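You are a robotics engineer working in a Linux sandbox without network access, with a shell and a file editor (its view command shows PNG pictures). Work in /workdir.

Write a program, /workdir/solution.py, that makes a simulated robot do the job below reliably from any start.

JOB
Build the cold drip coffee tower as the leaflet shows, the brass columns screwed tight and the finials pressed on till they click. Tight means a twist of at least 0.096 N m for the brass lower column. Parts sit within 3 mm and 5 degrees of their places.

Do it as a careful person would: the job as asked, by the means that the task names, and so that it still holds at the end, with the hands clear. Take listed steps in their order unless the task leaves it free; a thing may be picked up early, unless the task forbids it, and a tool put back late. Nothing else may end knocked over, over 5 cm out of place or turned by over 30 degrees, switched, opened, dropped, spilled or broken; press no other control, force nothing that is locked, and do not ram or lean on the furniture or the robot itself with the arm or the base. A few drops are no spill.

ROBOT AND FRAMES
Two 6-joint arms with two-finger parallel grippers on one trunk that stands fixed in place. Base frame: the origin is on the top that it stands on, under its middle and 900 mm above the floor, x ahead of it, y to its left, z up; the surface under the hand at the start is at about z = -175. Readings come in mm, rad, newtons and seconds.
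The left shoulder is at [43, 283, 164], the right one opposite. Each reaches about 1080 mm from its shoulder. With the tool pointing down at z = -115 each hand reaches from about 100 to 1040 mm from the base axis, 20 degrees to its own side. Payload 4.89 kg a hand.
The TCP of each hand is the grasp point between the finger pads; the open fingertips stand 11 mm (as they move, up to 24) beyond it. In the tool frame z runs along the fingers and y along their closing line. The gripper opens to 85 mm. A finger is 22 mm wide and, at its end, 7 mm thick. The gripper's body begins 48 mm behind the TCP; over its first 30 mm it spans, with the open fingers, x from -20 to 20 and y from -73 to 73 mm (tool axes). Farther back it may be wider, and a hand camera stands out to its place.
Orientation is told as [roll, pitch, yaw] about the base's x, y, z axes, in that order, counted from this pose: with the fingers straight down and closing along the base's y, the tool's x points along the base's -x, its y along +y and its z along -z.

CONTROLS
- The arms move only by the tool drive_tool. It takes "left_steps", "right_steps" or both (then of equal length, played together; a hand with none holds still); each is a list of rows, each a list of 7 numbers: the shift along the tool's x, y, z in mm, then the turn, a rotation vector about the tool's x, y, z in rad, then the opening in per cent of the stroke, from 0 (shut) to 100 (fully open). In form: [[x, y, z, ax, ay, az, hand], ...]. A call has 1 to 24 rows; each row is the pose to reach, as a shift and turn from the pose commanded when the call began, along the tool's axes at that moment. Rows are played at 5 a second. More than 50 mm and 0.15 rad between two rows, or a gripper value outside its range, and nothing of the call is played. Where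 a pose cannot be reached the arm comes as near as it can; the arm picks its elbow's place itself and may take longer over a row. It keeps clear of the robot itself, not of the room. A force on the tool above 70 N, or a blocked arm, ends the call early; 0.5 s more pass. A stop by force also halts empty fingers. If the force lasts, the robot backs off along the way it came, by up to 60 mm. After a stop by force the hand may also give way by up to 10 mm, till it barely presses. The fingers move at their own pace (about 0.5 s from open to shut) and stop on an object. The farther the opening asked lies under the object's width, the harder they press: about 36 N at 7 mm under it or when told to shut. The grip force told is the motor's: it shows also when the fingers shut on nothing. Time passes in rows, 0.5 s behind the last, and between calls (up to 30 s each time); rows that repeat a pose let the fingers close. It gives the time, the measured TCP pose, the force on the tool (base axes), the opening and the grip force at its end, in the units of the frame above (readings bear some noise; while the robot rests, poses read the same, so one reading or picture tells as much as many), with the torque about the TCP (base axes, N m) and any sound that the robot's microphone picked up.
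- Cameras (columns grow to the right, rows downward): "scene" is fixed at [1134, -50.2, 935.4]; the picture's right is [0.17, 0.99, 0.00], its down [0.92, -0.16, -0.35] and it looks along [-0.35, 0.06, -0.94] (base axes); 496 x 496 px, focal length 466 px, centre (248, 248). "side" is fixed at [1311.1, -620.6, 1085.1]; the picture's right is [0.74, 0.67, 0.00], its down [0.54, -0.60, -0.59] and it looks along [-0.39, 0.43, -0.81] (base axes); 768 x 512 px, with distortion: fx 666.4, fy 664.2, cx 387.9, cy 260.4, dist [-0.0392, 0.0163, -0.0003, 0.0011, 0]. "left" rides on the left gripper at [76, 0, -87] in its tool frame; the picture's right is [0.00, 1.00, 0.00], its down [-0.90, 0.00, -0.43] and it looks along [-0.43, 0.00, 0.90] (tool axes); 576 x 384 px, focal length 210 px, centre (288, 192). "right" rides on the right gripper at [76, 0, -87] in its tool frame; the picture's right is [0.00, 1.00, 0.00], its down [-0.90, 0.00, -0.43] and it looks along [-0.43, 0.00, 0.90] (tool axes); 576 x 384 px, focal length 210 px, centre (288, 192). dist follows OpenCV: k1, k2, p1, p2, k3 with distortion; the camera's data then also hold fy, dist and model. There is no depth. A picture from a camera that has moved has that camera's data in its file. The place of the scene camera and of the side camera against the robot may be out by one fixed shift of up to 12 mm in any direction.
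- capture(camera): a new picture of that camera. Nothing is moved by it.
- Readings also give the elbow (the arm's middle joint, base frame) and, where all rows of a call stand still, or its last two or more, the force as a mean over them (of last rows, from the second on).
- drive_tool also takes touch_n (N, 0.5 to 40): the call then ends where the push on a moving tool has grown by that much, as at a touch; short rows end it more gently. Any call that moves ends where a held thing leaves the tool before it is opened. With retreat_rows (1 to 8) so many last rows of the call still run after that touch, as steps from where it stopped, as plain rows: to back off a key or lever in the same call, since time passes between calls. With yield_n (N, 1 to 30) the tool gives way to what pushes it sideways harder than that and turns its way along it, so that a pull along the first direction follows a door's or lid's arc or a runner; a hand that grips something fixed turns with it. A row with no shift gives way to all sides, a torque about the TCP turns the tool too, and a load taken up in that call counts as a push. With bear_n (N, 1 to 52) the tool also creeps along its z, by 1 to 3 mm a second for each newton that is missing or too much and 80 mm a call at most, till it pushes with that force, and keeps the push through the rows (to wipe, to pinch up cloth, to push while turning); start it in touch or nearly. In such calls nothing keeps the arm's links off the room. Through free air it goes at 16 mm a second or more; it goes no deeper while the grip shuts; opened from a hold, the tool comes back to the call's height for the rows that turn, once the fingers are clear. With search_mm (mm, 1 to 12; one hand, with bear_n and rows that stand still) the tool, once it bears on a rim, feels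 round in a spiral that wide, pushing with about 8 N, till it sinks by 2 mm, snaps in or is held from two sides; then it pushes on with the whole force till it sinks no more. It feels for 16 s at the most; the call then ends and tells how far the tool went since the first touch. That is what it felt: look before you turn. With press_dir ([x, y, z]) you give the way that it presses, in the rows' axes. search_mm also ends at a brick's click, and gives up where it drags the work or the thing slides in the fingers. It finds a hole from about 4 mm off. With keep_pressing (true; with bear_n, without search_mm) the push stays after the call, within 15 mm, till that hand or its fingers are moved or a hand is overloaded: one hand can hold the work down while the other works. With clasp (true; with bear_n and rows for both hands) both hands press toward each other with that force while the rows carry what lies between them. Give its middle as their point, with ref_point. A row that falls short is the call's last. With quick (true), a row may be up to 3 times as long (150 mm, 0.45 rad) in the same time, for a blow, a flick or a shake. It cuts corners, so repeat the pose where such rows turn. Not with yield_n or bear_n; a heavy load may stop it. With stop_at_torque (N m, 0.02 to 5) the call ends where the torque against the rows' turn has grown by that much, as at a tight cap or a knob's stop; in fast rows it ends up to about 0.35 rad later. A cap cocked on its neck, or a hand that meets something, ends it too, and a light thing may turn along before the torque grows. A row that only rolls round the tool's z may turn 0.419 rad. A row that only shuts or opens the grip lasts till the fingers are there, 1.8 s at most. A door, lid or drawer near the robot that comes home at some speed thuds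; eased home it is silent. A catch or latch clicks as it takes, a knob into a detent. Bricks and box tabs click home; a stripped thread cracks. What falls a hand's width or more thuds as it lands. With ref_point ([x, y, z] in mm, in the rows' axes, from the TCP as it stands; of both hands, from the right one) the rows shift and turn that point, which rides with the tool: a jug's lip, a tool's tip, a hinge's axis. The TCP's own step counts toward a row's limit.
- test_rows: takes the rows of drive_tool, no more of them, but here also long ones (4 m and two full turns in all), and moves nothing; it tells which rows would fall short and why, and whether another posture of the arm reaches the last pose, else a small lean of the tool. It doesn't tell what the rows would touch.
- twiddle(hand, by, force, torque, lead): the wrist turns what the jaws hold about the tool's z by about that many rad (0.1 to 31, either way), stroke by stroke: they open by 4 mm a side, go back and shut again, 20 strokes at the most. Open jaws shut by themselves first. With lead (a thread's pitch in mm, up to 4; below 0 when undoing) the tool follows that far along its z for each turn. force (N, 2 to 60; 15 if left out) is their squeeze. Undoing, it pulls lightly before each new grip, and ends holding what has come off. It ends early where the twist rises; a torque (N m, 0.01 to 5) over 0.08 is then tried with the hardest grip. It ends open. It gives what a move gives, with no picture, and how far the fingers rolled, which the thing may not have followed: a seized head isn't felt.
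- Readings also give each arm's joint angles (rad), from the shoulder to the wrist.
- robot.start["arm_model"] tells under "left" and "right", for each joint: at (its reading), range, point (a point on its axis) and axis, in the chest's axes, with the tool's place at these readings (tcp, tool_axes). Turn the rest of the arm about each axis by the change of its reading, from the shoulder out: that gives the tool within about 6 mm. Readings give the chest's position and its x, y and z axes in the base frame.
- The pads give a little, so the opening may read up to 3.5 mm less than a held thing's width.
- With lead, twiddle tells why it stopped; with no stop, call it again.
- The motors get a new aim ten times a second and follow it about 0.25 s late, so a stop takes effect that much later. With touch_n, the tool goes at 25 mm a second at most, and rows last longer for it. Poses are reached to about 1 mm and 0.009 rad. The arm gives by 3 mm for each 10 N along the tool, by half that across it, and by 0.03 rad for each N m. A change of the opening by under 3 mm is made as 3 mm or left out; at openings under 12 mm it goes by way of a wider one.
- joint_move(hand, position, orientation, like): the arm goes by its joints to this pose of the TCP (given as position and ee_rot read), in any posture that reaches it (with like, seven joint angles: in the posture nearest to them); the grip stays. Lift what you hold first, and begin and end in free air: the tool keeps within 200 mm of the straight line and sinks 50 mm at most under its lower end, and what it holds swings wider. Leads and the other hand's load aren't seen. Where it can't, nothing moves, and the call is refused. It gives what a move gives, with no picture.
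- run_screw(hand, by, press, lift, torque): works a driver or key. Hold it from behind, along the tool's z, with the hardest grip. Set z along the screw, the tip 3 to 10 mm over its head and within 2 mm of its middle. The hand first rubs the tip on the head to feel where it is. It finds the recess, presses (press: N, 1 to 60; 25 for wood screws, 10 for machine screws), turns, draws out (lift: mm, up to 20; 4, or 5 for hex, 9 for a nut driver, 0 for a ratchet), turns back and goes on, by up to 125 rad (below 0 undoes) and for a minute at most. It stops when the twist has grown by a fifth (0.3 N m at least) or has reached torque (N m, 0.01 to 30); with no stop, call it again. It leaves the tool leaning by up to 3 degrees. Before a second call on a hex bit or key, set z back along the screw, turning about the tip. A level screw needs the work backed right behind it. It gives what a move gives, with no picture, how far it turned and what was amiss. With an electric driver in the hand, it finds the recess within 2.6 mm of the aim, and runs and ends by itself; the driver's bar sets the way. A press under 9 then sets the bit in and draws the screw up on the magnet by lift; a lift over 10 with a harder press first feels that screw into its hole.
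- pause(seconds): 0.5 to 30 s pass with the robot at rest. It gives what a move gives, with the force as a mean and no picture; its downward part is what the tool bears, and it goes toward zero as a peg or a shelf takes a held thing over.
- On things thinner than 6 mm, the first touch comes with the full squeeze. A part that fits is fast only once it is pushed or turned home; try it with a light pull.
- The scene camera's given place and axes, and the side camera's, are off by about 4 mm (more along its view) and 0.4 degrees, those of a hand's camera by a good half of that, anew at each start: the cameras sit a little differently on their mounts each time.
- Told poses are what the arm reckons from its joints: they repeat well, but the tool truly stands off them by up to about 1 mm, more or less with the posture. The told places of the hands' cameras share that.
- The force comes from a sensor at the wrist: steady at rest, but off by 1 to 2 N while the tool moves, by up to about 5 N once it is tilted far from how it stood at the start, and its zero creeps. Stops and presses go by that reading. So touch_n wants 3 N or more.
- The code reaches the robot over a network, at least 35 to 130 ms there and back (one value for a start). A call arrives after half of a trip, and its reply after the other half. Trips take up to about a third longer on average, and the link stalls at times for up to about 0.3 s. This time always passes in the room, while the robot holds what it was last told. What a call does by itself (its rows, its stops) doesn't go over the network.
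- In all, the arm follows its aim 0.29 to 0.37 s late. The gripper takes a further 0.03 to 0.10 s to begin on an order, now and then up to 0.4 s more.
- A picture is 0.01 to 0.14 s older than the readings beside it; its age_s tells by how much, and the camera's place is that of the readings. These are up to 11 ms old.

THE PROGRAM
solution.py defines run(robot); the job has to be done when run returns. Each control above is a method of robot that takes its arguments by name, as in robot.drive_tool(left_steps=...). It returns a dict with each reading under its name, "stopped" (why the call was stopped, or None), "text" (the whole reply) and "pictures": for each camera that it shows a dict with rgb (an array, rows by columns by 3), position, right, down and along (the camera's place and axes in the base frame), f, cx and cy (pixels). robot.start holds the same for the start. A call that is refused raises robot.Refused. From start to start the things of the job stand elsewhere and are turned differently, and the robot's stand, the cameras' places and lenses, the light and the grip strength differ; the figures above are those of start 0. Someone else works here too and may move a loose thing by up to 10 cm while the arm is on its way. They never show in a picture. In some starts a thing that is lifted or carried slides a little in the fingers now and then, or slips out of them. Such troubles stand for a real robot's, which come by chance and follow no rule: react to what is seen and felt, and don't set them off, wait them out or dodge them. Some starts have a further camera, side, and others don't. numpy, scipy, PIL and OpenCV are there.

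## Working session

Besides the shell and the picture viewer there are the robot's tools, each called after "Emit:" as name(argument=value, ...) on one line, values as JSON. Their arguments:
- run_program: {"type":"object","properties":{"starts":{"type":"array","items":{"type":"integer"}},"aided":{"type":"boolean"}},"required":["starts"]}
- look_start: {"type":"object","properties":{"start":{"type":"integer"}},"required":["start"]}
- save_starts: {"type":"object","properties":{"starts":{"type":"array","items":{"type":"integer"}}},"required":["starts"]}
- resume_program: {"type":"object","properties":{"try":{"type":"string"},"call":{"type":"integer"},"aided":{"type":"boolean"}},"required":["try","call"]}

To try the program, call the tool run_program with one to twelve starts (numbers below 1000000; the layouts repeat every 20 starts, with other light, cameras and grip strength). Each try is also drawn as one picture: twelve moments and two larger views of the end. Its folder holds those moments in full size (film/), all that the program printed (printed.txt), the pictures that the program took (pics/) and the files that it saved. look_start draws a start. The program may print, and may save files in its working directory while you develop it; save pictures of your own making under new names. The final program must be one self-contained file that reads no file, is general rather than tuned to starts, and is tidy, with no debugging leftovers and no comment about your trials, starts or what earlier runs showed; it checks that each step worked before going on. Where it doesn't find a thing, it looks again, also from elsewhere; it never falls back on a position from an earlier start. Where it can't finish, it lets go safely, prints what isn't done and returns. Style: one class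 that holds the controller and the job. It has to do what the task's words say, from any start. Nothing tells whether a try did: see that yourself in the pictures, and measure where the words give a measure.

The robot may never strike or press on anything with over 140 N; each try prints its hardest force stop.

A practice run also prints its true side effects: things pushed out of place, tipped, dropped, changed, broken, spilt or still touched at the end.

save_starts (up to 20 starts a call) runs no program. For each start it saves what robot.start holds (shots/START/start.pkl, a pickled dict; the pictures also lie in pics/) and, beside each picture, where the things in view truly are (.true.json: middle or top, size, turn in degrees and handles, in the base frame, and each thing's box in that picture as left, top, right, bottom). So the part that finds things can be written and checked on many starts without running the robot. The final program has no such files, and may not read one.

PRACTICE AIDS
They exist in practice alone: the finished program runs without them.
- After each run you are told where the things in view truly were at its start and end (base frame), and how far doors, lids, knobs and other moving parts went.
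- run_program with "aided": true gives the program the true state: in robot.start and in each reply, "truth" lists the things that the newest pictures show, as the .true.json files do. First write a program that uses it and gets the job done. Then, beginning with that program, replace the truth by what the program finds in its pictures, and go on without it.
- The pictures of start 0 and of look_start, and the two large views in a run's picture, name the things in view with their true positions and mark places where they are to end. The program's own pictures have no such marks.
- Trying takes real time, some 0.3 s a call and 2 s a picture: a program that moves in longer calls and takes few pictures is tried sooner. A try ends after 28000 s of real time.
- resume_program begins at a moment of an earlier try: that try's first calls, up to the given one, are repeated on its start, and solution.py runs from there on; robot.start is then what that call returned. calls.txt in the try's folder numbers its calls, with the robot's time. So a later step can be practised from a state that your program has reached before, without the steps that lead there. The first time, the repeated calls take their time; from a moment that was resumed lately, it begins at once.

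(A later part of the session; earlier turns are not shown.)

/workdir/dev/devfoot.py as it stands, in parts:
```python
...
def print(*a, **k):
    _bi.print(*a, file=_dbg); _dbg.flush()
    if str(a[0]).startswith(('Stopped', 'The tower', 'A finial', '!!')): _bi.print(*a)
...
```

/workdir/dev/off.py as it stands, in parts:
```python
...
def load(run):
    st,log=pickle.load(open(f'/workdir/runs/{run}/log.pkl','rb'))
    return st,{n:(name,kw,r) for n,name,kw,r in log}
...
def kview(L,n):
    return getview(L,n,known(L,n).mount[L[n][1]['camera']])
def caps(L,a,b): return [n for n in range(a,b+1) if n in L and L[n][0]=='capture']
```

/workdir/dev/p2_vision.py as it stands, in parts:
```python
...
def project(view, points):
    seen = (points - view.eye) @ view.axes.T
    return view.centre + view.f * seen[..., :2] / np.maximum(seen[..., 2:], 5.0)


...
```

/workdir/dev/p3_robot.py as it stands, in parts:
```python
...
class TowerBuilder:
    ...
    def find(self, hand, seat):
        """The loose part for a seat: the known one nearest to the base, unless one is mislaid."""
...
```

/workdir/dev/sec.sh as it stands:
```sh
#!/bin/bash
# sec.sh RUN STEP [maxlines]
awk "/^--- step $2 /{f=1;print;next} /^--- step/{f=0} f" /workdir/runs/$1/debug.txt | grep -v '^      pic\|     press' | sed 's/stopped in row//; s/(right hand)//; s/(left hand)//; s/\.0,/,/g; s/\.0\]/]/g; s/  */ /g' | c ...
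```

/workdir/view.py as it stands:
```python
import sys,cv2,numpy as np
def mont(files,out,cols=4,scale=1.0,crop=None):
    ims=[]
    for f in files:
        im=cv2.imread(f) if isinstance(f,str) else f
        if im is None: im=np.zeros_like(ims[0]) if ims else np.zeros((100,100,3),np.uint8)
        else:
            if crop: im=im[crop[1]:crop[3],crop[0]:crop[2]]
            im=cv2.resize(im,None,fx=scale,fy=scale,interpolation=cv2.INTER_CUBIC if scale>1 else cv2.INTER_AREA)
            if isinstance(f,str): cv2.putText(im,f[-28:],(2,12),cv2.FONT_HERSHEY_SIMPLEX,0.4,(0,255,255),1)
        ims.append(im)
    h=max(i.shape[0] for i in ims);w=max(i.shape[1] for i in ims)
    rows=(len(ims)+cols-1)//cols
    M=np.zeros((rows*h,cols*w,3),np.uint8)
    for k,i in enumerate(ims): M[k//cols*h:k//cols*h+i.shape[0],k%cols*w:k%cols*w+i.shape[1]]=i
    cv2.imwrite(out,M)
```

```bash
cd /workdir; dev/sec.sh 012_start124 7 70; echo; dev/sec.sh 012_start124 16 40
```

```text
--- step 7 cup call 138 t 474.2 real 658 cpu 23
 -- attempt 1 call 138
take cup [ 696.9 330.1 -170.1] 0.86 yaw 0.0 lean 0 room 10.0 cost 0.0 None
 width 52.4 None
 held [ 0.3 -0.1 57.6] was [ 0. -0. 57.6] tilt [-0. 0.1 -0. ] 0.98 
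carry cup yaw 0.0 room 12.0
 #146 drive_tool ['heard: thud']
!! dropped at [721.7, 30.8, 44.4] call 147
 -- attempt 2 call 149
 hunches [([755, -134, -123], 55, 0.84), ([698, -61, -20], 55, 0.81), ([713, -64, -20], 55, 0.71), ([707, -134, -123], 55, 0.67), ([759, -149, -139], 55, 0.63)]
 examined cup [ 741.1 -162. -152.8] tilt 55.0 az -90 bottom -183.7 trust 0.23 5 views
 examined cup [712.6 -68.4 -30.7] tilt 55.0 az -90 bottom -61.7 trust 0.21 5 views
 examined cup [ 719.9 -175.4 -125.3] tilt 89.0 az -90 bottom -152.1 trust 0.28 5 views
 examined cup [ 755.2 -177.2 -186.1] tilt 84.2 az -90 bottom -214.2 trust 0.42 5 views
 hunches [([827, 336, -139], 55, 0.64), ([828, 267, -139], 55, 0.6), ([922, 407, -139], 55, 0.56), ([600, 195, -143], 89, 0.5), ([651, 193, -143], 89, 0.46)]
 examined cup [ 794.8 302.1 -176.9] tilt 170.7 az -175 bottom -210.4 trust 0.56 5 views
take cup [ 799.1 303.4 -147.8] 0.76 yaw 0.08 lean 0 room -20.9 cost 54.7 out of reach
 missed [119.3 12.3 193.1] out of reach
 -- attempt 3 call 206
 hunches [([958, 484, -139], 55, 0.74), ([1012, 341, -143], 89, 0.66), ([993, 264, -143], 89, 0.52), ([821, 161, -139], 55, 0.5), ([695, 2, -123], 55, 0.48)]
 examined cup [ 956.1 504.6 -175.3] tilt 62.5 az 91 bottom -206.2 trust 0.33 5 views
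 examined cup [1025.2 332.5 -158.5] tilt 83.9 az -93 bottom -186.6 trust 0.31 5 views
 examined cup [ 993.3 253.9 -130.1] tilt 54.2 az -90 bottom -161.2 trust 0.31 5 views
 examined cup [ 852.1 142.4 -181.1] tilt 76.5 az -1 bottom -210.7 trust 0.36 5 views
 examined cup [ 702.9 -30.8 -146.3] tilt 55.0 az -57 bottom -177.3 trust 0.23 5 views
 hunches [([828, 267, -139], 55, 0.63), ([827, 330, -139], 55, 0.6), ([921, 401, -139], 55, 0.56), ([600, 195, -143], 89, 0.51), ([651, 191, -143], 89, 0.43)]
 examined cup [ 799. 300.1 -178.4] tilt 180.0 az -65 bottom -207.9 trust 0.52 5 views
take cup [ 798.1 299.7 -148.9] 0.64 yaw 0.14 lean 0 room -26.7 cost 56.8 out of reach
 missed [115.8 -85.4 215.5] out of reach
 -- attempt 4 call 273
 hunches [([958, 482, -139], 55, 0.76), ([1012, 339, -143], 89, 0.69), ([992, 262, -143], 89, 0.52), ([695, 3, -123], 55, 0.46), ([824, 161, -139], 55, 0.43)]
 examined cup [ 956.9 505.3 -183.2] tilt 62.0 az 91 bottom -214.2 trust 0.34 5 views
 examined cup [1007.4 364. -152.3] tilt 89.0 az 90 bottom -179.1 trust 0.34 5 views
 examined cup [1004.3 248.6 -134.4] tilt 55.0 az -90 bottom -165.3 trust 0.26 5 views
 examined cup [ 704.6 -29.7 -146.6] tilt 55.0 az -55 bottom -177.5 trust 0.23 5 views
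 examined cup [ 848.8 143.5 -169.1] tilt 74.1 az -2 bottom -199.1 trust 0.34 5 views
 hunches [([828, 268, -139], 55, 0.68), ([827, 334, -139], 55, 0.65), ([718, 160, -139], 55, 0.52), ([600, 195, -143], 89, 0.47), ([651, 192, -143], 89, 0.42)]
 examined cup [ 799.1 300.3 -179.6] tilt 180.0 az -65 bottom -209.1 trust 0.58 5 views
take cup [ 798.2 299.9 -150.1] 0.66 yaw 0.14 lean 0 room -31.2 cost 56.8 out of reach
 missed [113.6 -90.9 224.8] out of reach
 -- attempt 5 call 340
 hunches [([957, 482, -139], 55, 0.75), ([1013, 339, -143], 89, 0.67), ([992, 262, -143], 89, 0.51), ([695, 3, -123], 55, 0.49), ([1014, 336, -141], 0, 0.46)]
 examined cup [ 956.8 506.7 -182.1] tilt 58.7 az 92 bottom -213.1 trust 0.34 5 views
 examined cup [1012.5 331.1 -161.7] tilt 89.0 az -90 bottom -188.5 trust 0.28 5 views
 examined cup [1002.9 259. -138.6] tilt 56.9 az -90 bottom -169.6 trust 0.33 5 views
 examined cup [ 704.9 -29.6 -146.7] tilt 55.0 az -55 bottom -177.6 trust 0.22 5 views
 hunches [([828, 266, -139], 55, 0.61), ([827, 338, -139], 55, 0.58), ([600, 194, -143], 89, 0.51), ([719, 160, -139], 55, 0.49), ([936, 342, -141], 0, 0.47)]
 examined cup [ 799.2 304.6 -176.6] tilt 169.9 az 59 bottom -210.4 trust 0.61 5 views
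take cup [ 799.9 300.9 -147.6] 0.69 yaw -2.12 lean 26 room -20.6 cost 52.1 out of reach
 missed [108.8 -98. 218.5] out of reach
 -- attempt 6 call 397
 hunches [([958, 482, -139], 55, 0.77), ([1010, 339, -143], 89, 0.65), ([1001, 262, -143], 89, 0.49), ([819, 161, -139], 55, 0.48), ([695, 3, -123], 55, 0.47)]
 examined cup [ 956.3 504.3 -177.5] tilt 62.8 az 91 bottom -208.5 trust 0.31 5 views
 examined cup [ 999.1 338.8 -135.5] tilt 88.0 az 89 bottom -162.6 trust 0.27 5 views
 examined cup [1009.4 256.8 -128.2] tilt 57.5 az -90 bottom -159.3 trust 0.31 5 views
 examined cup [ 852.2 143.6 -180.8] tilt 79.2 az -2 bottom -209.9 trust 0.35 5 views
 examined cup [ 703.7 -30.3 -146.8] tilt 55.0 az -53 bottom -177.7 trust 0.23 5 views
 hunches [([922, 393, -139], 55, 0.63), ([827, 333, -139], 55, 0.62), ([828, 266, -139], 55, 0.61), ([600, 195, -143], 89, 0.51), ([652, 189, -143], 89, 0.41)]
 examined cup [ 941.5 418.8 -152.1] tilt 94.7 az 180 bottom -181.4 trust 0.29 5 views
 examined cup [ 842.6 351.9 -167.4] tilt 55.0 az 6 bottom -198.4 trust 0.32 5 views
 examined cup [ 849.7 263. -178.5] tilt 79.0 az 1 bottom -207.6 trust 0.39 5 views
 examined cup [ 602.3 173. -174.8] tilt 92.3 az -179 bottom -203.0 trust 0.39 5 views
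 examined cup [ 661.1 188.5 -178.8] tilt 92.8 az -180 bottom -207.2 trust 0.42 5 views
 hunches [([936, 604, -139], 55, 0.6), ([968, 385, -143], 89, 0.54), ([985, 440, -141], 180, 0.39), ([655, 205, -143], 89, 0.39), ([944, 441, -141], 0, 0.37)]
 examined cup [ 954.9 635.1 -165.9] tilt 71.1 az 90 bottom -196.2 trust 0.32 5 views
 examined cup [ 943.4 420.2 -155.2] tilt 84.7 az 0 bottom -183.1 trust 0.4 5 views
 hunches [([829, 635, -139], 55, 0.71), ([800, 634, -139], 55, 0.53), ([757, 5, -123], 55, 0.48), ([756, 1, -127], 89, 0.43), ([601, 229, -143], 89, 0.38)]
 examined cup [ 851.9 668.7 -175.9] tilt 75.2 az 90 bottom -205.7 trust 0.3 5 views
 examined cup [ 818.7 648.8 -126.3] tilt 50.9 az 90 bottom -158.1 trust 0.17 5 views
 examined cup [ 728.9 -24.6 -136.2] tilt 71.4 az 103 bottom -166.5 trust 0.19 5 views

--- step 16 finial call 835 t 2126.9 real 3990 cpu 1245
 -- attempt 1 call 835
take finial [ 731.6 -333.1 -170.1] 0.87 yaw 0.0 lean 0 room 10.0 cost 0.0 None
 width 18.8 None
 held [ 0.1 -0.1 29.7] was [ 0.2 0. 29.7] tilt [0. 0. 0.] 0.97 
carry finial yaw 0.0 room 12.0
 #843 drive_tool ['heard: thud']
!! dropped at [732.6, -302.3, 107.5] call 844
 -- attempt 2 call 846
 hunches [([731, -333, -160], 180, 0.83), ([732, -333, -160], 0, 0.79), ([731, -334, -160], 133, 0.61), ([732, -334, -161], 90, 0.47), ([741, -15, 47], 0, 0.0)]
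 examined finial [ 731.7 -333.2 -164.4] tilt 180.0 az 24 bottom -174.6 trust 0.89 5 views
take finial [ 730.4 -333.1 -154.3] 0.79 yaw -0.14 lean 43 room 10.0 cost 45.3 None
 width 18.8 None
 held [ 3.4 -0.2 16. ] was [ 3.3 -0. 16. ] tilt [-0. -0. -0.] 0.68 
aside [ 517.2 -120.3 -141. ] yaw 0.9 lean 4 part tilt 133.0 room 10.0 cost 74.1
 down [ 0. -0.5 1.7] 18.8
 -- attempt 3 call 873
 hunches [([518, -127, -160], 180, 0.67), ([519, -127, -160], 0, 0.6), ([521, -126, -161], 90, 0.6), ([523, -130, -160], 133, 0.57), ([741, -15, 47], 0, 0.0)]
 examined finial [ 520.8 -125.7 -165.2] tilt 90.0 az 41 bottom -174.5 trust 0.69 5 views
take finial [ 513.8 -132.4 -165.2] 0.64 yaw 0.72 lean 26 room 5.9 cost 15.6 None
 width 18.4 None
 held [-0.8 -0. 22. ] was [-1. 0. 22.] tilt [0. 0. 0.] 0.82 
aside [ 498.1 -144.5 -146.8] yaw 0.9 lean 40 part tilt 24.2 room 6.0 cost 24.3
 down [ 0.2 0.6 -3.4] 18.4
 -- attempt 4 call 900
 hunches [([504, -141, -160], 180, 0.81), ([505, -141, -160], 0, 0.77), ([504, -141, -161], 90, 0.54), ([504, -141, -160], 133, 0.5), ([741, -15, 47], 0, 0.0)]
 examined finial [ 505.1 -140.2 -168.6] tilt 180.0 az 112 bottom -178.8 trust 0.82 5 views
take finial [ 504.5 -141.3 -158.5] 0.21 yaw 1.04 lean 43 room 10.0 cost 46.2 None
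 width 18.8 None
 held [ 4. -0.2 15.2] was [ 3.1 0. 15.2] tilt [ 0. -0. 0.] 0.61 
aside [ 517.6 -119.9 -141.8] yaw 0.9 lean 4 part tilt 133.0 room 10.0 cost 74.1
 down [ 0.4 -0.5 1. ] 18.8
 -- attempt 5 call 927
 hunches [([518, -123, -160], 180, 0.73), ([518, -123, -160], 0, 0.66), ([518, -124, -161], 90, 0.53), ([519, -121, -160], 133, 0.47), ([385, 48, -161], 90, 0.13)]
 examined finial [ 518.4 -122.5 -168.7] tilt 180.0 az 48 bottom -178.9 trust 0.54 5 views
take finial [ 520.1 -122.6 -158.6] 0.47 yaw 0.74 lean 43 room 10.0 cost 45.9 None
 width 19.2 None
 held [ 1.6 -0. 15.3] was [ 3.2 0. 15.3] tilt [ 0. -0. -0.] 0.61 
aside [ 516.3 -121.9 -141.5] yaw 0.9 lean 4 part tilt 133.0 room 10.0 cost 74.1
 down [ 0.2 -0.3 -1.4] 19.2
```

```bash
cd /workdir; dev/sec.sh 012_start124 7 200 | tail -32; echo; dev/sec.sh 012_start124 16 100 | tail -22; cat runs/012_start124/printed.txt
```

```text
 examined cup [ 661.1 188.5 -178.8] tilt 92.8 az -180 bottom -207.2 trust 0.42 5 views
 hunches [([936, 604, -139], 55, 0.6), ([968, 385, -143], 89, 0.54), ([985, 440, -141], 180, 0.39), ([655, 205, -143], 89, 0.39), ([944, 441, -141], 0, 0.37)]
 examined cup [ 954.9 635.1 -165.9] tilt 71.1 az 90 bottom -196.2 trust 0.32 5 views
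 examined cup [ 943.4 420.2 -155.2] tilt 84.7 az 0 bottom -183.1 trust 0.4 5 views
 hunches [([829, 635, -139], 55, 0.71), ([800, 634, -139], 55, 0.53), ([757, 5, -123], 55, 0.48), ([756, 1, -127], 89, 0.43), ([601, 229, -143], 89, 0.38)]
 examined cup [ 851.9 668.7 -175.9] tilt 75.2 az 90 bottom -205.7 trust 0.3 5 views
 examined cup [ 818.7 648.8 -126.3] tilt 50.9 az 90 bottom -158.1 trust 0.17 5 views
 examined cup [ 728.9 -24.6 -136.2] tilt 71.4 az 103 bottom -166.5 trust 0.19 5 views
 hunches [([745, -132, -123], 55, 0.64), ([696, -126, -123], 55, 0.6), ([829, 138, -139], 55, 0.6), ([650, 78, -139], 55, 0.58), ([696, -47, -20], 55, 0.54)]
 examined cup [ 736.4 -116.9 -155.3] tilt 55.0 az 99 bottom -186.2 trust 0.37 5 views
 examined cup [ 693.8 -126. -112.5] tilt 55.0 az -90 bottom -143.4 trust 0.21 5 views
 examined cup [ 846.8 143.7 -162.5] tilt 71.3 az -2 bottom -192.8 trust 0.33 5 views
 examined cup [ 649.8 77.7 -143.6] tilt 53.1 az -127 bottom -174.9 trust 0.77 5 views
take cup [ 664.9 96. -161.3] 0.88 yaw 0.92 lean 9 room 10.0 cost 5.4 None
 width 53.6 None
 held [-30.4 -0.2 38.5] was [-30.4 -0. 38.5] tilt [ 0. -0.1 0. ] 0.96 
aside [ 543.6 -103.2 -125.4] yaw -0.9 lean 45 part tilt 0.2 room 10.0 cost 1.1
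 down [ 0.1 0.6 -0.4] 53.6
 -- attempt 7 call 612
 hunches [([539, -97, -141], 0, 0.82), ([541, -96, -141], 180, 0.6), ([704, 54, -139], 55, 0.56), ([438, -11, -143], 89, 0.51), ([709, -116, -127], 89, 0.42)]
 examined cup [ 539.4 -97.1 -145.4] tilt 0.0 az -37 bottom -174.9 trust 0.88 5 views
take cup [ 539.3 -96.9 -174.9] 0.91 yaw 0.0 lean 0 room 4.3 cost 0.0 None
 width 52.4 None
 held [-0.2 -0. 57.6] was [-0.5 0. 57.6] tilt [-0. 0.3 -0. ] 0.99 
carry cup yaw 0.0 room 12.0
 held [ 0.2 -0.1 57. ] was [-0.2 -0. 57.6] tilt [ 0. 0.1 -0. ] 0.99 
 tower [ 0. -0.5 0. ] -0.001 0.8
 part shelf [728.7 -69.3 -59.1] [-0.2 0.1] -0.776 0.83
 touch 13 : the force [ 2.2 -0.2 -0.6] [-0.2, 0.3, 1.4]
 tower [0. 0. 0.] -0.0 0.62
 part cup [727.7 -69.5 -64.6] [-1.3 -0.2] 0.0 0.96
!! step 7 cup took 7 attempts

 down [ 0.2 -0.3 -1.4] 19.2
 -- attempt 6 call 954
 hunches [([508, -131, -160], 133, 0.8), ([507, -132, -160], 0, 0.67), ([506, -132, -160], 180, 0.54), ([507, -132, -161], 90, 0.29), ([387, 49, -161], 90, 0.19)]
 examined finial [ 510.1 -128.1 -163.2] tilt 138.2 az 45 bottom -174.0 trust 0.74 5 views
take finial [ 506.1 -132.8 -155.7] 0.71 yaw 0.78 lean 43 room 9.2 cost 20.9 None
 width 18.8 None
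 held [ 3.5 -0.1 16.2] was [ 3.3 -0. 16.2] tilt [ 0. -0. 0.] 0.79 
aside [ 503.3 -146.6 -118.7] yaw 1.2 lean 60 part tilt 35.2 room 6.0 cost 63.6
 down [ 0.5 0.5 -6.1] 18.4
 -- attempt 7 call 981
 hunches [([488, -153, -160], 180, 0.72), ([489, -153, -160], 0, 0.6), ([488, -152, -160], 133, 0.51), ([489, -150, -161], 90, 0.45), ([388, 61, -161], 90, 0.05)]
 examined finial [ 489.9 -152.6 -170.5] tilt 180.0 az -2 bottom -180.6 trust 0.49 5 views
 hunches [([741, -15, 47], 0, 0.0)]
 hunches [([741, -15, 47], 0, 0.0)]
 hunches [([741, -15, 47], 0, 0.0)]
 hunches [([742, -9, 47], 0, 0.0)]
 hunches [([792, -69, -144], 133, 0.27), ([792, -66, -160], 133, 0.21), ([787, -63, -161], 90, 0.19), ([778, -35, -144], 133, 0.11), ([782, -37, -161], 90, 0.1)]
 hunches [([487, -153, -160], 180, 0.7), ([487, -153, -160], 0, 0.6), ([487, -156, -160], 133, 0.57), ([489, -151, -161], 90, 0.53), ([741, -15, 47], 0, 0.0)]
 hunches [([787, -41, -160], 133, 0.42), ([784, -34, -145], 90, 0.29), ([791, -41, -160], 180, 0.09), ([747, -15, 47], 0, 0.0), ([782, -41, -160], 0, 0.0)]
 examined finial [ 791. -41.2 -161.9] tilt 133.0 az 6 bottom -172.4 trust 0.0 2 views
Stopped: the finial is not to be found. Not fitted: finial, chamber, valve, lid
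!! end call 1018 sim 2508 real 4644 cpu 1345
!! layout 4 {7: 0.7, 11: 0.9, 16: 0.4}
!! dropped at [721.7, 30.8, 44.4] call 147
!! step 7 cup took 7 attempts
!! dropped at [771.7, -111.8, 132.0] call 702
!! step 11 black column took 2 attempts
!! dropped at [732.6, -302.3, 107.5] call 844
Stopped: the finial is not to be found. Not fitted: finial, chamber, valve, lid
!! end call 1018 sim 2508 real 4644 cpu 1345
```

```bash
cd /workdir; dev/sec.sh 012_start125 13 40; echo; dev/sec.sh 012_start126 4 40; dev/sec.sh 012_start126 8 30
```

```text
--- step 13 shelf call 283 t 877.5 real 1286 cpu 26
 -- attempt 1 call 284
take shelf [ 786.4 290.9 -158.2] 0.83 yaw 0.43 lean 0 room 10.0 cost 0.9 None
 width 24.1 None
 held [ 0.5 -27.5 22.9] was [ -0.1 -28. 22.9] tilt [-0.5 0.2 0.3] 0.84 
carry shelf yaw -0.32 room 12.0
!! dropped at [782.8, 78.3, 104.9] call 293
 -- attempt 2 call 295
 gone valve [ 816.6 148.3 -170.2]
 stock valve [ 805.9 178.5 -170.2] 0.78
 hunches [([712, -153, -150], 0, 0.24), ([961, 272, -166], 0, 0.23), ([786, 102, -166], 0, 0.22), ([823, -53, 54], 0, 0.22), ([784, 100, -154], 0, 0.2)]
 hunches [([920, 456, -154], 0, 0.18), ([926, 170, -154], 0, 0.18), ([746, -35, -150], 0, 0.14), ([775, -86, 33], 0, 0.0)]
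 hunches [([954, 221, -154], 0, 0.29), ([955, 597, -154], 0, 0.25), ([961, 605, -166], 0, 0.23), ([961, 235, -166], 0, 0.22), ([955, 492, -154], 0, 0.21)]
 hunches [([830, 648, -166], 0, 0.23), ([824, 640, -154], 0, 0.2), ([739, -29, -150], 0, 0.19), ([828, 557, -166], 0, 0.16), ([821, 552, -154], 0, 0.16)]
 hunches [([927, -83, -154], 0, 0.24), ([799, -152, 54], 0, 0.23), ([848, -28, -47], 0, 0.22), ([898, 254, -154], 0, 0.21), ([780, -66, 54], 0, 0.19)]
 hunches [([783, 88, -166], 0, 0.26), ([783, 90, -154], 0, 0.22), ([935, 331, -154], 0, 0.18), ([941, 339, -166], 0, 0.17), ([942, 117, -166], 0, 0.17)]
 hunches [([717, -79, -150], 0, 0.19), ([701, 68, -166], 0, 0.19), ([695, 70, -154], 0, 0.18), ([775, -86, 33], 0, 0.0)]
 hunches [([910, -326, -166], 0, 0.22), ([904, -316, -154], 0, 0.21), ([784, -16, 54], 0, 0.2), ([786, 51, -166], 0, 0.17), ([720, -111, 54], 0, 0.17)]
Stopped: the shelf is not to be found. Not fitted: shelf, finial, finial, finial, chamber, valve, lid
!! end call 312 sim 938 real 1390 cpu 49

--- step 4 carafe call 107 t 426.2 real 571 cpu 26
 -- attempt 1 call 108
take carafe [ 616.3 346.3 -169.1] 0.79 yaw 0.0 lean 0 room 10.0 cost 0.0 None
 width 41.6 None
 held [-0.3 0.3 77.6] was [-0.1 0. 77.6] tilt [ 0. -0.6 -0. ] 0.82 
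carry carafe yaw -0.35 room 6.5
 held [-1. 0.3 77.9] was [-0.3 0.3 77.6] tilt [ 0. -0.5 0. ] 0.9 
 tower [0.2 0.6 0. ] 0.002 0.87
 part base [ 756.4 -56.5 -173.1] [-0.1 -0.1] -2.49 0.85
 touch 9 : the force [ 0.2 -0.4 0.3] [0.7, 0, 1.1]
 tower [-0.2 -0. 0. ] -0.001 0.81
 part carafe [ 755.9 -56.2 -153.1] [-0.3 0.3] -0.001 0.85
 -- attempt 2 call 125
 hunches [([756, -56, -121], 0, 0.8), ([940, -94, -140], 90, 0.69), ([940, -29, -140], 90, 0.63), ([755, -56, -114], 0, 0.59), ([756, -56, -121], 0, 0.58)]
 examined carafe [ 756.1 -56.4 -148.5] tilt 180.0 az 50 bottom -181.0 trust 0.75 5 views
take carafe [ 756. -56.5 -116. ] 0.8 yaw -0.44 lean 0 room -1.2 cost 49.4 out of reach
 missed [ 25.7 -94.7 168.6] out of reach
 -- attempt 3 call 140
 hunches [([756, -56, -121], 0, 0.82), ([940, -93, -140], 90, 0.69), ([968, -28, -140], 90, 0.63), ([758, -58, -121], 0, 0.63), ([755, -56, -114], 0, 0.6)]
 examined carafe [ 756. -56.3 -148.2] tilt 180.0 az 42 bottom -180.7 trust 0.81 5 views
take carafe [ 755.9 -56.6 -115.7] 0.83 yaw -0.44 lean 0 room -1.2 cost 49.4 out of reach
 missed [ 13. -97.5 200. ] out of reach
 -- attempt 4 call 155
 hunches [([756, -56, -121], 0, 0.82), ([940, -93, -140], 90, 0.67), ([939, -28, -140], 90, 0.61), ([755, -56, -114], 0, 0.57), ([757, -57, -137], 0, 0.52)]
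 examined carafe [ 756.1 -56.2 -149. ] tilt 180.0 az -1 bottom -181.5 trust 0.81 5 views
take carafe [ 756.9 -56.4 -116.5] 0.87 yaw -0.44 lean 0 room -1.2 cost 49.4 None
 width 58.0 None
 held [ 0.5 0.1 -9.1] was [-0.7 -0. -9.1] tilt [ 0. -0.3 0. ] 0.65 
aside [ 570.4 -56.3 -117.2] yaw 0.6 lean 0 part tilt 179.7 room 10.0 cost 82.2
 down [ 0.5 -0.1 -5.7] 58.0
 -- attempt 5 call 182
 hunches [([548, -72, -137], 0, 0.71), ([499, 85, -140], 90, 0.55), ([590, 148, -140], 90, 0.51), ([701, -27, -124], 90, 0.5), ([589, -223, -140], 90, 0.46)]
 examined carafe [ 548.1 -73. -141.3] tilt 0.0 az -153 bottom -173.8 trust 0.77 5 views
take carafe [ 547.8 -72.9 -173.8] 0.88 yaw 0.0 lean 0 room 10.0 cost 0.0 None
 width 42.4 None
 held [-1.2 -0. 77.6] was [-0.7 -0. 77.7] tilt [-0. -0.7 0. ] 0.98 
carry carafe yaw 0.7 room 7.6
 held [-1.3 -0.1 77.2] was [-1.2 -0. 77.6] tilt [-0. -0.3 0. ] 0.95 
 tower [0.1 0.1 0. ] 0.001 0.86
 part base [ 756. -56.7 -173.1] [-0.2 -0.3] -2.42 0.86
--- step 8 filter call 300 t 895.1 real 1656 cpu 309
 -- attempt 1 call 301
take filter [ 820.1 -424.8 -169.1] 0.71 yaw 0.0 lean 0 room 10.0 cost 0.0 None
 width 12.0 None
 held [ 0.6 0.1 43.9] was [ 0.5 -0. 43.9] tilt [ 0. -0. -0.] 0.86 
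carry filter yaw 0.0 room 12.0
 held [ 0.8 0.1 44.1] was [ 0.6 0.1 43.9] tilt [ 0. 0.3 -0. ] 0.84 
 tower [ 0.8 -0.6 0. ] 0.001 0.68
 part cup [755.5 -56.7 -63.6] [-1.3 0. ] 0.001 0.92
 touch 17 : the forc [ 0.3 -0.7 -0.1] [-0.1, -0.9, 0.4]
 tower [0.2 0.1 0. ] 0.001 0.8
 part filter [756.1 -56.3 -46.1] [-0.2 0.5] 0.001 0.89
 -- attempt 2 call 318
 hunches [([756, -56, -30], 0, 0.44)]
 examined filter [756.1 -56.3 -29.9] tilt 0.0 az -149 bottom -45.9 trust 0.48 5 views
 hunches [([756, -56, -30], 0, 0.0)]
 hunches [([652, -547, -156], 123, 0.35), ([627, -544, -156], 123, 0.33), ([679, -567, -156], 123, 0.33), ([753, -60, -30], 0, 0.0)]
 hunches [([532, -587, -156], 123, 0.48), ([499, -573, -156], 123, 0.4), ([533, -568, -153], 180, 0.38), ([519, -537, -156], 123, 0.35), ([508, -563, -153], 180, 0.33)]
 examined filter [ 547.1 -570.1 -183. ] tilt 146.1 az 13 bottom -199.0 trust 0.27 5 views
 examined filter [ 513.4 -574. -176.6] tilt 180.0 az 18 bottom -192.6 trust 0.28 5 views
 hunches [([756, -57, -30], 0, 0.09)]
 hunches [([756, -56, -30], 0, 0.43)]
 hunches [([753, -60, -30], 0, 0.0)]
 hunches [([756, -56, -30], 0, 0.0)]
Stopped: the filter is not to be found. Not fitted: filter, spreader, black column, black column, black column, shelf, finial, finial, finial, chamber, valve, lid
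!! end call 365 sim 1027 real 1812 cpu 338
```

```bash
cd /workdir; cat > /tmp/a.py <<'E'
exec(open('/workdir/dev/off.py').read())
import sys
st,L=load(sys.argv[1])
for n in range(int(sys.argv[2]),int(sys.argv[3])+1):
    name,kw,r=L[n]
    if name=='capture': print(n,'capture'); continue
    key=[k for k in kw if k.endswith('_steps')]
    h=key[0][:-6] if key else kw.get('hand')
    extra=[l for l in r['text'].split('\n') if not l.startswith(('left','right','chest','t:'))]
    print(n,name,h,len(kw[key[0]]) if key else '',np.round(kw[key[0]][-1],2).tolist() if key else kw,'->',r[h+'_position'],r[h+'_ee_rot'],r[h+'_joint angles'],extra)
E
python3 /tmp/a.py 012_start126 125 140; python3 -c "
import pickle
s=pickle.load(open('/workdir/shots/0/start.pkl','rb'))
import json
print(json.dumps(s['arm_model']))
"
```

```text
125 capture
126 drive_tool left 4 [-24.04, 8.4, -61.62, 0.0, -0.0, -0.34, 100.0] -> [782.1, -56.6, 79.5] [0.0, 0.002, -0.002] [0.428, 1.044, 0.0, 0.672, 1.714, 1.571, 0.426] []
127 capture
128 drive_tool left 3 [-50.09, 0.49, 67.08, -0.0, -0.0, -0.0, 100.0] -> [832.0, -56.0, 13.1] [0.0, 0.0, 0.005] [0.403, 1.272, 0.0, 0.384, 1.656, 1.571, 0.41] []
129 capture
130 drive_tool left 4 [43.47, 109.54, 0.72, -0.0, 0.0, 0.0, 100.0] -> [787.9, 53.8, 11.3] [0.0, 0.0, -0.003] [0.302, 0.948, 0.0, 1.04, 1.988, 1.571, 0.298] []
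131 capture
132 drive_tool left 4 [54.28, -110.25, -0.75, -0.0, 0.0, -0.0, 100.0] -> [734.0, -57.1, 12.6] [0.001, 0.0, 0.005] [0.454, 0.976, 0.0, 0.983, 1.958, 1.573, 0.459] []
133 capture
134 drive_tool left 4 [-53.57, -109.65, 0.33, -0.0, 0.0, 0.0, 100.0] -> [781.8, -155.7, 11.9] [-0.002, -0.007, -0.002] [0.529, 1.431, 0.0, 0.063, 1.501, 1.573, 0.527] []
135 capture
136 drive_tool left 5 [-86.45, 99.6, 18.45, -0.0, 0.31, -0.0, 100.0] -> [783.1, -152.2, 10.7] [-0.005, 0.002, -0.002] [0.522, 1.435, 0.0, 0.058, 1.494, 1.566, 0.52] []
137 capture
138 drive_tool left 10 [27.09, 95.4, 16.87, -0.01, 0.0, 0.44, 85.88] -> [781.7, -151.2, 43.7] [-0.009, -0.007, -0.002] [0.522, 1.405, 0.0, 0.037, 1.452, 1.567, 0.52] []
139 capture
140 drive_tool left 1 [-0.0, -0.0, -0.07, 0.0, -0.0, -0.0, 85.88] -> [781.1, -150.2, 43.5] [-0.009, -0.005, -0.002] [0.522, 1.381, 0.0, 0.087, 1.477, 1.567, 0.52] []
{"left": {"at": [0.12165, 0.60912, 0.0, 1.35472, 1.96454, 1.5708, 0.1213], "range": [[-2.96706, 2.96706], [-1.65806, 1.95477], [0.0, 0.0], [0.03491, 2.86234], [-1.15192, 4.76475], [-2.96706, 2.96706], [-3.05433, 3.05433]], "point": [[60.0, 420.0, 0.0], [43.2, 283.0, 0.0], [43.2, 283.0, 0.0], [300.5, 383.5, 348.6], [660.0, 339.6, 198.4], [644.5, 213.5, 198.4], [743.9, 201.4, 98.5]], "axis": [[0.0, 0.0, -1.0], [0.1214, 0.9926, 0.0], [0.0, 0.0, 0.0], [0.1214, 0.9926, 0.0], [-0.1214, -0.9926, 0.0], [0.9926, -0.1214, 0.0006], [-0.0006, 0.0, 1.0]], "slides": [false, false, false, false, false, false, false], "tcp": [743.9, 201.4, -43.6], "tool_axes": [[-1.0, 0.0005, -0.0006], [0.0005, 1.0, 0.0], [0.0006, 0.0, -1.0]]}, "right": {"at": [-0.02147, 0.38921, 0.0, 1.64777, 2.03715, 1.57097, -0.02129], "range": [[-2.96706, 2.96706], [-1.65806, 1.95477], [0.0, 0.0], [0.03491, 2.86234], [-1.15192, 4.76475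], [-2.96706, 2.96706], [-3.05433, 3.05433]], "point": [[60.0, -420.0, 0.0], [63.0, -282.0, 0.0], [63.0, -282.0, 0.0], [221.4, -416.5, 393.2], [571.5, -424.0, 217.0], [574.2, -297.0, 217.0], [674.2, -299.2, 117.0]], "axis": [[0.0, 0.0, 1.0], [0.0215, 0.9998, 0.0], [0.0, 0.0, 0.0], [0.0215, 0.9998, 0.0], [-0.0215, -0.9998, 0.0], [-0.9998, 0.0215, 0.0], [0.0, -0.0001, -1.0]], "slides": [false, false, false, false, false, false, false], "tcp": [674.2, -299.2, -25.1], "tool_axes": [[-1.0, 0.0003, 0.0], [0.0003, 1.0, -0.0001], [0.0, -0.0001, -1.0]]}}
```

```bash
cd /workdir; python3 - <<'E'
exec(open('/workdir/dev/off.py').read())
st,L=load('012_start126')
for n in (134,136,138,140):
    name,kw,r=L[n]
    print(n,np.round(kw['left_steps'],2)); print(r['text']); print({k:v for k,v in r.items() if k not in('text','pictures')}.keys())
E
```

```text
134 [[ -17.86  -36.55    0.11   -0.      0.      0.    100.  ]
 [ -35.71  -73.1     0.22   -0.      0.      0.    100.  ]
 [ -53.57 -109.65    0.33   -0.      0.      0.    100.  ]
 [ -53.57 -109.65    0.33   -0.      0.      0.    100.  ]]
t: 486.5
left_position: [781.8, -155.7, 11.9]
left_ee_rot: [-0.002, -0.007, -0.002]
left_wrist_force: [0.1, 0.9, 0.1]
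left_ft_torque: [-0.14, 0.01, -0.01]
left_gripper_width: 84.8
left_gripper_force: 0.0
left_joint angles: [0.529, 1.431, 0.0, 0.063, 1.501, 1.573, 0.527]
left_elbow: [420.0, 202.0, 223.0]
left hand out of reach, approached as far as the arm can: row 3 (row 3: joint 3 at its end (1 is at the shoulder); short by 12.0 mm and 0.0 rad)
right_position: [661.4, -430.3, 118.6]
right_ee_rot: [0.0, -0.002, 0.002]
right_wrist_force: [0.5, -0.2, -0.4]
right_ft_torque: [0.02, 0.08, 0.0]
right_gripper_width: 85.3
right_gripper_force: 0.0
right_joint angles: [-0.243, 0.36, 0.0, 1.751, 2.112, 1.569, -0.244]
right_elbow: [207.0, -448.9, 561.9]
left joints allow a turn about the tool's z of: [3.491, -2.443]
chest position: [-0.0, -0.0, 164.1]
chest axes: [[1.0, -0.0001, 0.0], [0.0001, 1.0, 0.0], [0.0, 0.0, 1.0]]
dict_keys(['stopped', 't', 'left_position', 'left_ee_rot', 'left_wrist_force', 'left_ft_torque', 'left_gripper_width', 'left_gripper_force', 'left_joint angles', 'left_elbow', 'left hand out of reach, approached as far as the arm can', 'right_position', 'right_ee_rot', 'right_wrist_force', 'right_ft_torque', 'right_gripper_width', 'right_gripper_force', 'right_joint angles', 'right_elbow', "left joints allow a turn about the tool's z of", 'chest position', 'chest axes', 'truth'])
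136 [[-28.84  33.19   3.03  -0.     0.1   -0.   100.  ]
 [-57.68  66.39   6.05  -0.     0.2   -0.   100.  ]
 [-86.52  99.58   9.08  -0.     0.31  -0.   100.  ]
 [-86.45  99.6   18.45  -0.     0.31  -0.   100.  ]
 [-86.45  99.6   18.45  -0.     0.31  -0.   100.  ]]
t: 487.6
left_position: [783.1, -152.2, 10.7]
left_ee_rot: [-0.005, 0.002, -0.002]
left_wrist_force: [0.3, -0.5, 0.2]
left_ft_torque: [0.07, 0.04, 0.0]
left_gripper_width: 84.8
left_gripper_force: 0.0
left_joint angles: [0.522, 1.435, 0.0, 0.058, 1.494, 1.566, 0.52]
left_elbow: [420.9, 204.0, 221.9]
left hand out of reach, approached as far as the arm can: row 1 (row 1: joint 3 at its end (1 is at the shoulder); short by 40.0 mm and 0.087 rad)
right_position: [661.5, -430.1, 118.6]
right_ee_rot: [0.002, -0.002, 0.002]
right_wrist_force: [0.7, -0.1, -0.4]
right_ft_torque: [0.02, 0.1, 0.01]
right_gripper_width: 85.3
right_gripper_force: 0.0
right_joint angles: [-0.243, 0.36, 0.0, 1.751, 2.112, 1.569, -0.244]
right_elbow: [207.0, -448.9, 561.9]
left joints allow a turn about the tool's z of: [3.491, -2.443]
chest position: [-0.0, -0.0, 164.1]
chest axes: [[1.0, 0.0, 0.0], [0.0, 1.0, 0.0], [0.0, 0.0, 1.0]]
dict_keys(['stopped', 't', 'left_position', 'left_ee_rot', 'left_wrist_force', 'left_ft_torque', 'left_gripper_width', 'left_gripper_force', 'left_joint angles', 'left_elbow', 'left hand out of reach, approached as far as the arm can', 'right_position', 'right_ee_rot', 'right_wrist_force', 'right_ft_torque', 'right_gripper_width', 'right_gripper_force', 'right_joint angles', 'right_elbow', "left joints allow a turn about the tool's z of", 'chest position', 'chest axes', 'truth'])
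138 [[ 4.000e-02 -2.400e-01 -4.362e+01  0.000e+00 -0.000e+00  0.000e+00
   8.588e+01]
 [ 8.000e-02 -4.900e-01 -8.724e+01 -0.000e+00 -0.000e+00  0.000e+00
   8.588e+01]
 [ 6.860e+00  2.334e+01 -8.736e+01 -0.000e+00  0.000e+00  1.100e-01
   8.588e+01]
 [ 1.364e+01  4.716e+01 -8.749e+01 -0.000e+00  0.000e+00  2.200e-01
   8.588e+01]
 [ 2.041e+01  7.099e+01 -8.762e+01 -0.000e+00  0.000e+00  3.300e-01
   8.588e+01]
 [ 2.719e+01  9.481e+01 -8.774e+01 -1.000e-02  0.000e+00  4.400e-01
   8.588e+01]
 [ 2.716e+01  9.501e+01 -5.287e+01 -1.000e-02  0.000e+00  4.400e-01
   8.588e+01]
 [ 2.713e+01  9.520e+01 -1.800e+01 -1.000e-02  0.000e+00  4.400e-01
   8.588e+01]
 [ 2.709e+01  9.540e+01  1.687e+01 -1.000e-02  0.000e+00  4.400e-01
   8.588e+01]
 [ 2.709e+01  9.540e+01  1.687e+01 -1.000e-02  0.000e+00  4.400e-01
   8.588e+01]]
t: 515.8
left_position: [781.7, -151.2, 43.7]
left_ee_rot: [-0.009, -0.007, -0.002]
left_wrist_force: [0.4, -0.2, -0.4]
left_ft_torque: [0.02, 0.06, -0.01]
left_gripper_width: 72.9
left_gripper_force: 0.1
left_joint angles: [0.522, 1.405, 0.0, 0.037, 1.452, 1.567, 0.52]
left_elbow: [420.1, 205.0, 233.9]
left hand out of reach, approached as far as the arm can: row 1 (row 1: joint 3 at its end (1 is at the shoulder); short by 12.0 mm and 0.0 rad)
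right_position: [661.5, -430.2, 118.6]
right_ee_rot: [0.002, -0.002, 0.002]
right_wrist_force: [0.6, -0.4, -0.4]
right_ft_torque: [0.06, 0.1, 0.01]
right_gripper_width: 85.3
right_gripper_force: 0.1
right_joint angles: [-0.243, 0.36, 0.0, 1.751, 2.112, 1.569, -0.244]
right_elbow: [207.0, -448.9, 561.9]
left joints allow a turn about the tool's z of: [3.491, -2.443]
chest position: [-0.0, -0.0, 164.1]
chest axes: [[1.0, 0.0, 0.0], [0.0, 1.0, 0.0], [0.0, 0.0, 1.0]]
dict_keys(['stopped', 't', 'left_position', 'left_ee_rot', 'left_wrist_force', 'left_ft_torque', 'left_gripper_width', 'left_gripper_force', 'left_joint angles', 'left_elbow', 'left hand out of reach, approached as far as the arm can', 'right_position', 'right_ee_rot', 'right_wrist_force', 'right_ft_torque', 'right_gripper_width', 'right_gripper_force', 'right_joint angles', 'right_elbow', "left joints allow a turn about the tool's z of", 'chest position', 'chest axes', 'truth'])
140 [[-0.000e+00 -0.000e+00 -7.000e-02  0.000e+00 -0.000e+00 -0.000e+00
   8.588e+01]]
t: 516.9
left_position: [781.1, -150.2, 43.5]
left_ee_rot: [-0.009, -0.005, -0.002]
left_wrist_force: [0.5, 0.1, 0.0]
left_ft_torque: [0.0, 0.05, -0.02]
left_gripper_width: 72.9
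left_gripper_force: 0.1
left_joint angles: [0.522, 1.381, 0.0, 0.087, 1.477, 1.567, 0.52]
left_elbow: [417.9, 205.8, 244.0]
right_position: [661.5, -430.1, 118.6]
right_ee_rot: [0.002, -0.002, 0.002]
right_wrist_force: [0.7, -0.5, -0.6]
right_ft_torque: [0.08, 0.12, 0.01]
right_gripper_width: 85.3
right_gripper_force: 0.0
right_joint angles: [-0.243, 0.36, 0.0, 1.751, 2.112, 1.569, -0.244]
right_elbow: [207.0, -448.9, 561.9]
left joints allow a turn about the tool's z of: [3.491, -2.443]
chest position: [-0.0, -0.0, 164.1]
chest axes: [[1.0, 0.0, 0.0], [0.0, 1.0, 0.0], [0.0, 0.0, 1.0]]
dict_keys(['stopped', 't', 'left_position', 'left_ee_rot', 'left_wrist_force', 'left_ft_torque', 'left_gripper_width', 'left_gripper_force', 'left_joint angles', 'left_elbow', 'right_position', 'right_ee_rot', 'right_wrist_force', 'right_ft_torque', 'right_gripper_width', 'right_gripper_force', 'right_joint angles', 'right_elbow', "left joints allow a turn about the tool's z of", 'chest position', 'chest axes', 'truth'])
```

```bash
cd /workdir; python3 - <<'E'
exec(open('/workdir/dev/off.py').read())
import glob,os
for run in sorted(glob.glob('runs/012_*'))+sorted(glob.glob('runs/011_*')):
    st,L=load(os.path.basename(run))
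    out=[]
    for n,(name,kw,r) in L.items():
        if name=='capture': continue
        for l in r['text'].split('\n'):
            if 'reach' in l or 'itself' in l or 'blocked' in l:
                h=l.split()[0]
                out.append((n,l[l.find('(row'):][:110],r.get(h+'_position'),r.get(h+'_ee_rot'),h))
    kinds={}
    for o in out:
        k=o[1].split(':')[1].split(';')[0] if ':' in o[1] else o[1]
        kinds.setdefault(k,[]).append(o)
    print(run,{k:len(v) for k,v in kinds.items()})
    for k,v in kinds.items():
        if 'joint 3' not in k: print('    ',v[:3])
st,L=load('012_start122')
print([ (n,[l for l in L[n][2]['text'].split('\n') if 'reach' in l or 'stopped' in l],L[n][2].get('left_position'),L[n][2].get('left_ee_rot')) for n in range(192,199)])
st,L=load('012_start129')
print([ (n,[l for l in L[n][2]['text'].split('\n') if 'reach' in l or 'stopped' in l],L[n][2].get('left_position'),L[n][2].get('left_ee_rot')) for n in range(238,245)])
E
```

```text
runs/012_start120 {' joint 3 at its end (1 is at the shoulder)': 37}
runs/012_start121 {}
runs/012_start122 {' joint 3 at its end (1 is at the shoulder)': 10}
runs/012_start123 {' joint 3 at its end (1 is at the shoulder)': 16}
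runs/012_start124 {' joint 3 at its end (1 is at the shoulder)': 95}
runs/012_start125 {' joint 3 at its end (1 is at the shoulder)': 1}
runs/012_start126 {' joint 3 at its end (1 is at the shoulder)': 14}
runs/012_start127 {' joint 3 at its end (1 is at the shoulder)': 9}
runs/012_start128 {' joint 3 at its end (1 is at the shoulder)': 18}
runs/012_start129 {' joint 3 at its end (1 is at the shoulder)': 2}
runs/012_start130 {}
runs/012_start131 {' joint 3 at its end (1 is at the shoulder)': 37}
runs/011_start104 {}
runs/011_start113 {' joint 3 at its end (1 is at the shoulder)': 1}
runs/011_start115 {}
runs/011_start116 {}
[(192, [], None, None), (193, [], [550.6, -158.1, -116.9], [-0.002, -0.604, -1.937]), (194, [], [550.8, -158.1, -116.8], [-0.002, -0.604, -1.937]), (195, ['left hand out of reach, approached as far as the arm can: row 18 (row 18: joint 3 at its end (1 is at the shoulder); short by 4.0 mm and 0.157 rad)'], [540.8, -181.9, 81.4], [-0.028, 0.679, -1.59]), (196, [], [541.0, -182.0, 81.3], [-0.028, 0.677, -1.59]), (197, ['left hand out of reach, approached as far as the arm can: row 1 (row 1: joint 3 at its end (1 is at the shoulder); short by 3.0 mm and 0.087 rad)'], [541.1, -182.1, 81.1], [-0.028, 0.677, -1.59]), (198, [], [540.7, -181.4, -38.3], [-0.028, 0.677, -1.59])]
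[(238, [], None, None), (239, [], [619.7, 287.2, -118.0], [0.0, 0.0, -0.061]), (240, [], [619.8, 287.2, -117.6], [0.0, 0.0, -0.061]), (241, ['left hand out of reach, approached as far as the arm can: row 23 (row 23: joint 3 at its end (1 is at the shoulder); short by 24.0 mm and 0.122 rad)'], [547.7, -98.4, 80.5], [0.077, 0.827, -1.024]), (242, [], [547.7, -98.2, 80.2], [0.075, 0.827, -1.025]), (243, ['left hand out of reach, approached as far as the arm can: row 2 (row 2: joint 3 at its end (1 is at the shoulder); short by 24.0 mm and 0.122 rad)'], [547.7, -98.1, 82.4], [0.075, 0.827, -1.025]), (244, [], [548.3, -98.1, -36.9], [0.075, 0.829, -1.023])]
```

```bash
cd /workdir; python3 - <<'E'
exec(open('/workdir/dev/off.py').read())
st,L=load('012_start124')
print([t['name'] for t in st['truth']])
for a,b in ((846,860),(873,886),(900,912),(927,940),(954,966),(981,993)):
    cs=caps(L,a,b)
    for n in cs[1:2]:
        print(n,[{k:v for k,v in t.items() if k!='box'} for t in L[n][2].get('truth',[]) if 'finial' in t['name']])
ims=[]
for (a,b),c in zip(((846,860),(873,886),(900,912),(927,940),(954,966),(981,993)),([731.7,-333.2,-164.4],[520.8,-125.7,-165.2],[505.1,-140.2,-165],[518.4,-122.5,-165],[510.1,-128.1,-163.2],[489.9,-152.6,-165])):
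    row=[]
    for n in caps(L,a,b)[1:6]:
        v=kview(L,n); u=project(v,np.array(c)); x,y=int(u[0]),int(u[1])
        row.append(cv2.resize(v.rgb[y-20:y+20,x-20:x+20,::-1].copy(),None,fx=5,fy=5,interpolation=cv2.INTER_CUBIC))
    ims.append(np.hstack(row))
cv2.imwrite('v/a.png',np.vstack(ims))
E
```

```text
['coffee tower base', 'small coffee carafe', 'carafe funnel', 'black upper column', 'black upper column', 'black upper column', 'walnut tower shelf', 'walnut tower shelf', 'amber grounds cup', 'white filter disc', 'steel drip spreader', 'blue water chamber', 'red drip valve', 'walnut chamber lid', 'brass lower column', 'brass lower column']
850 []
877 []
904 []
931 []
958 []
985 []
```

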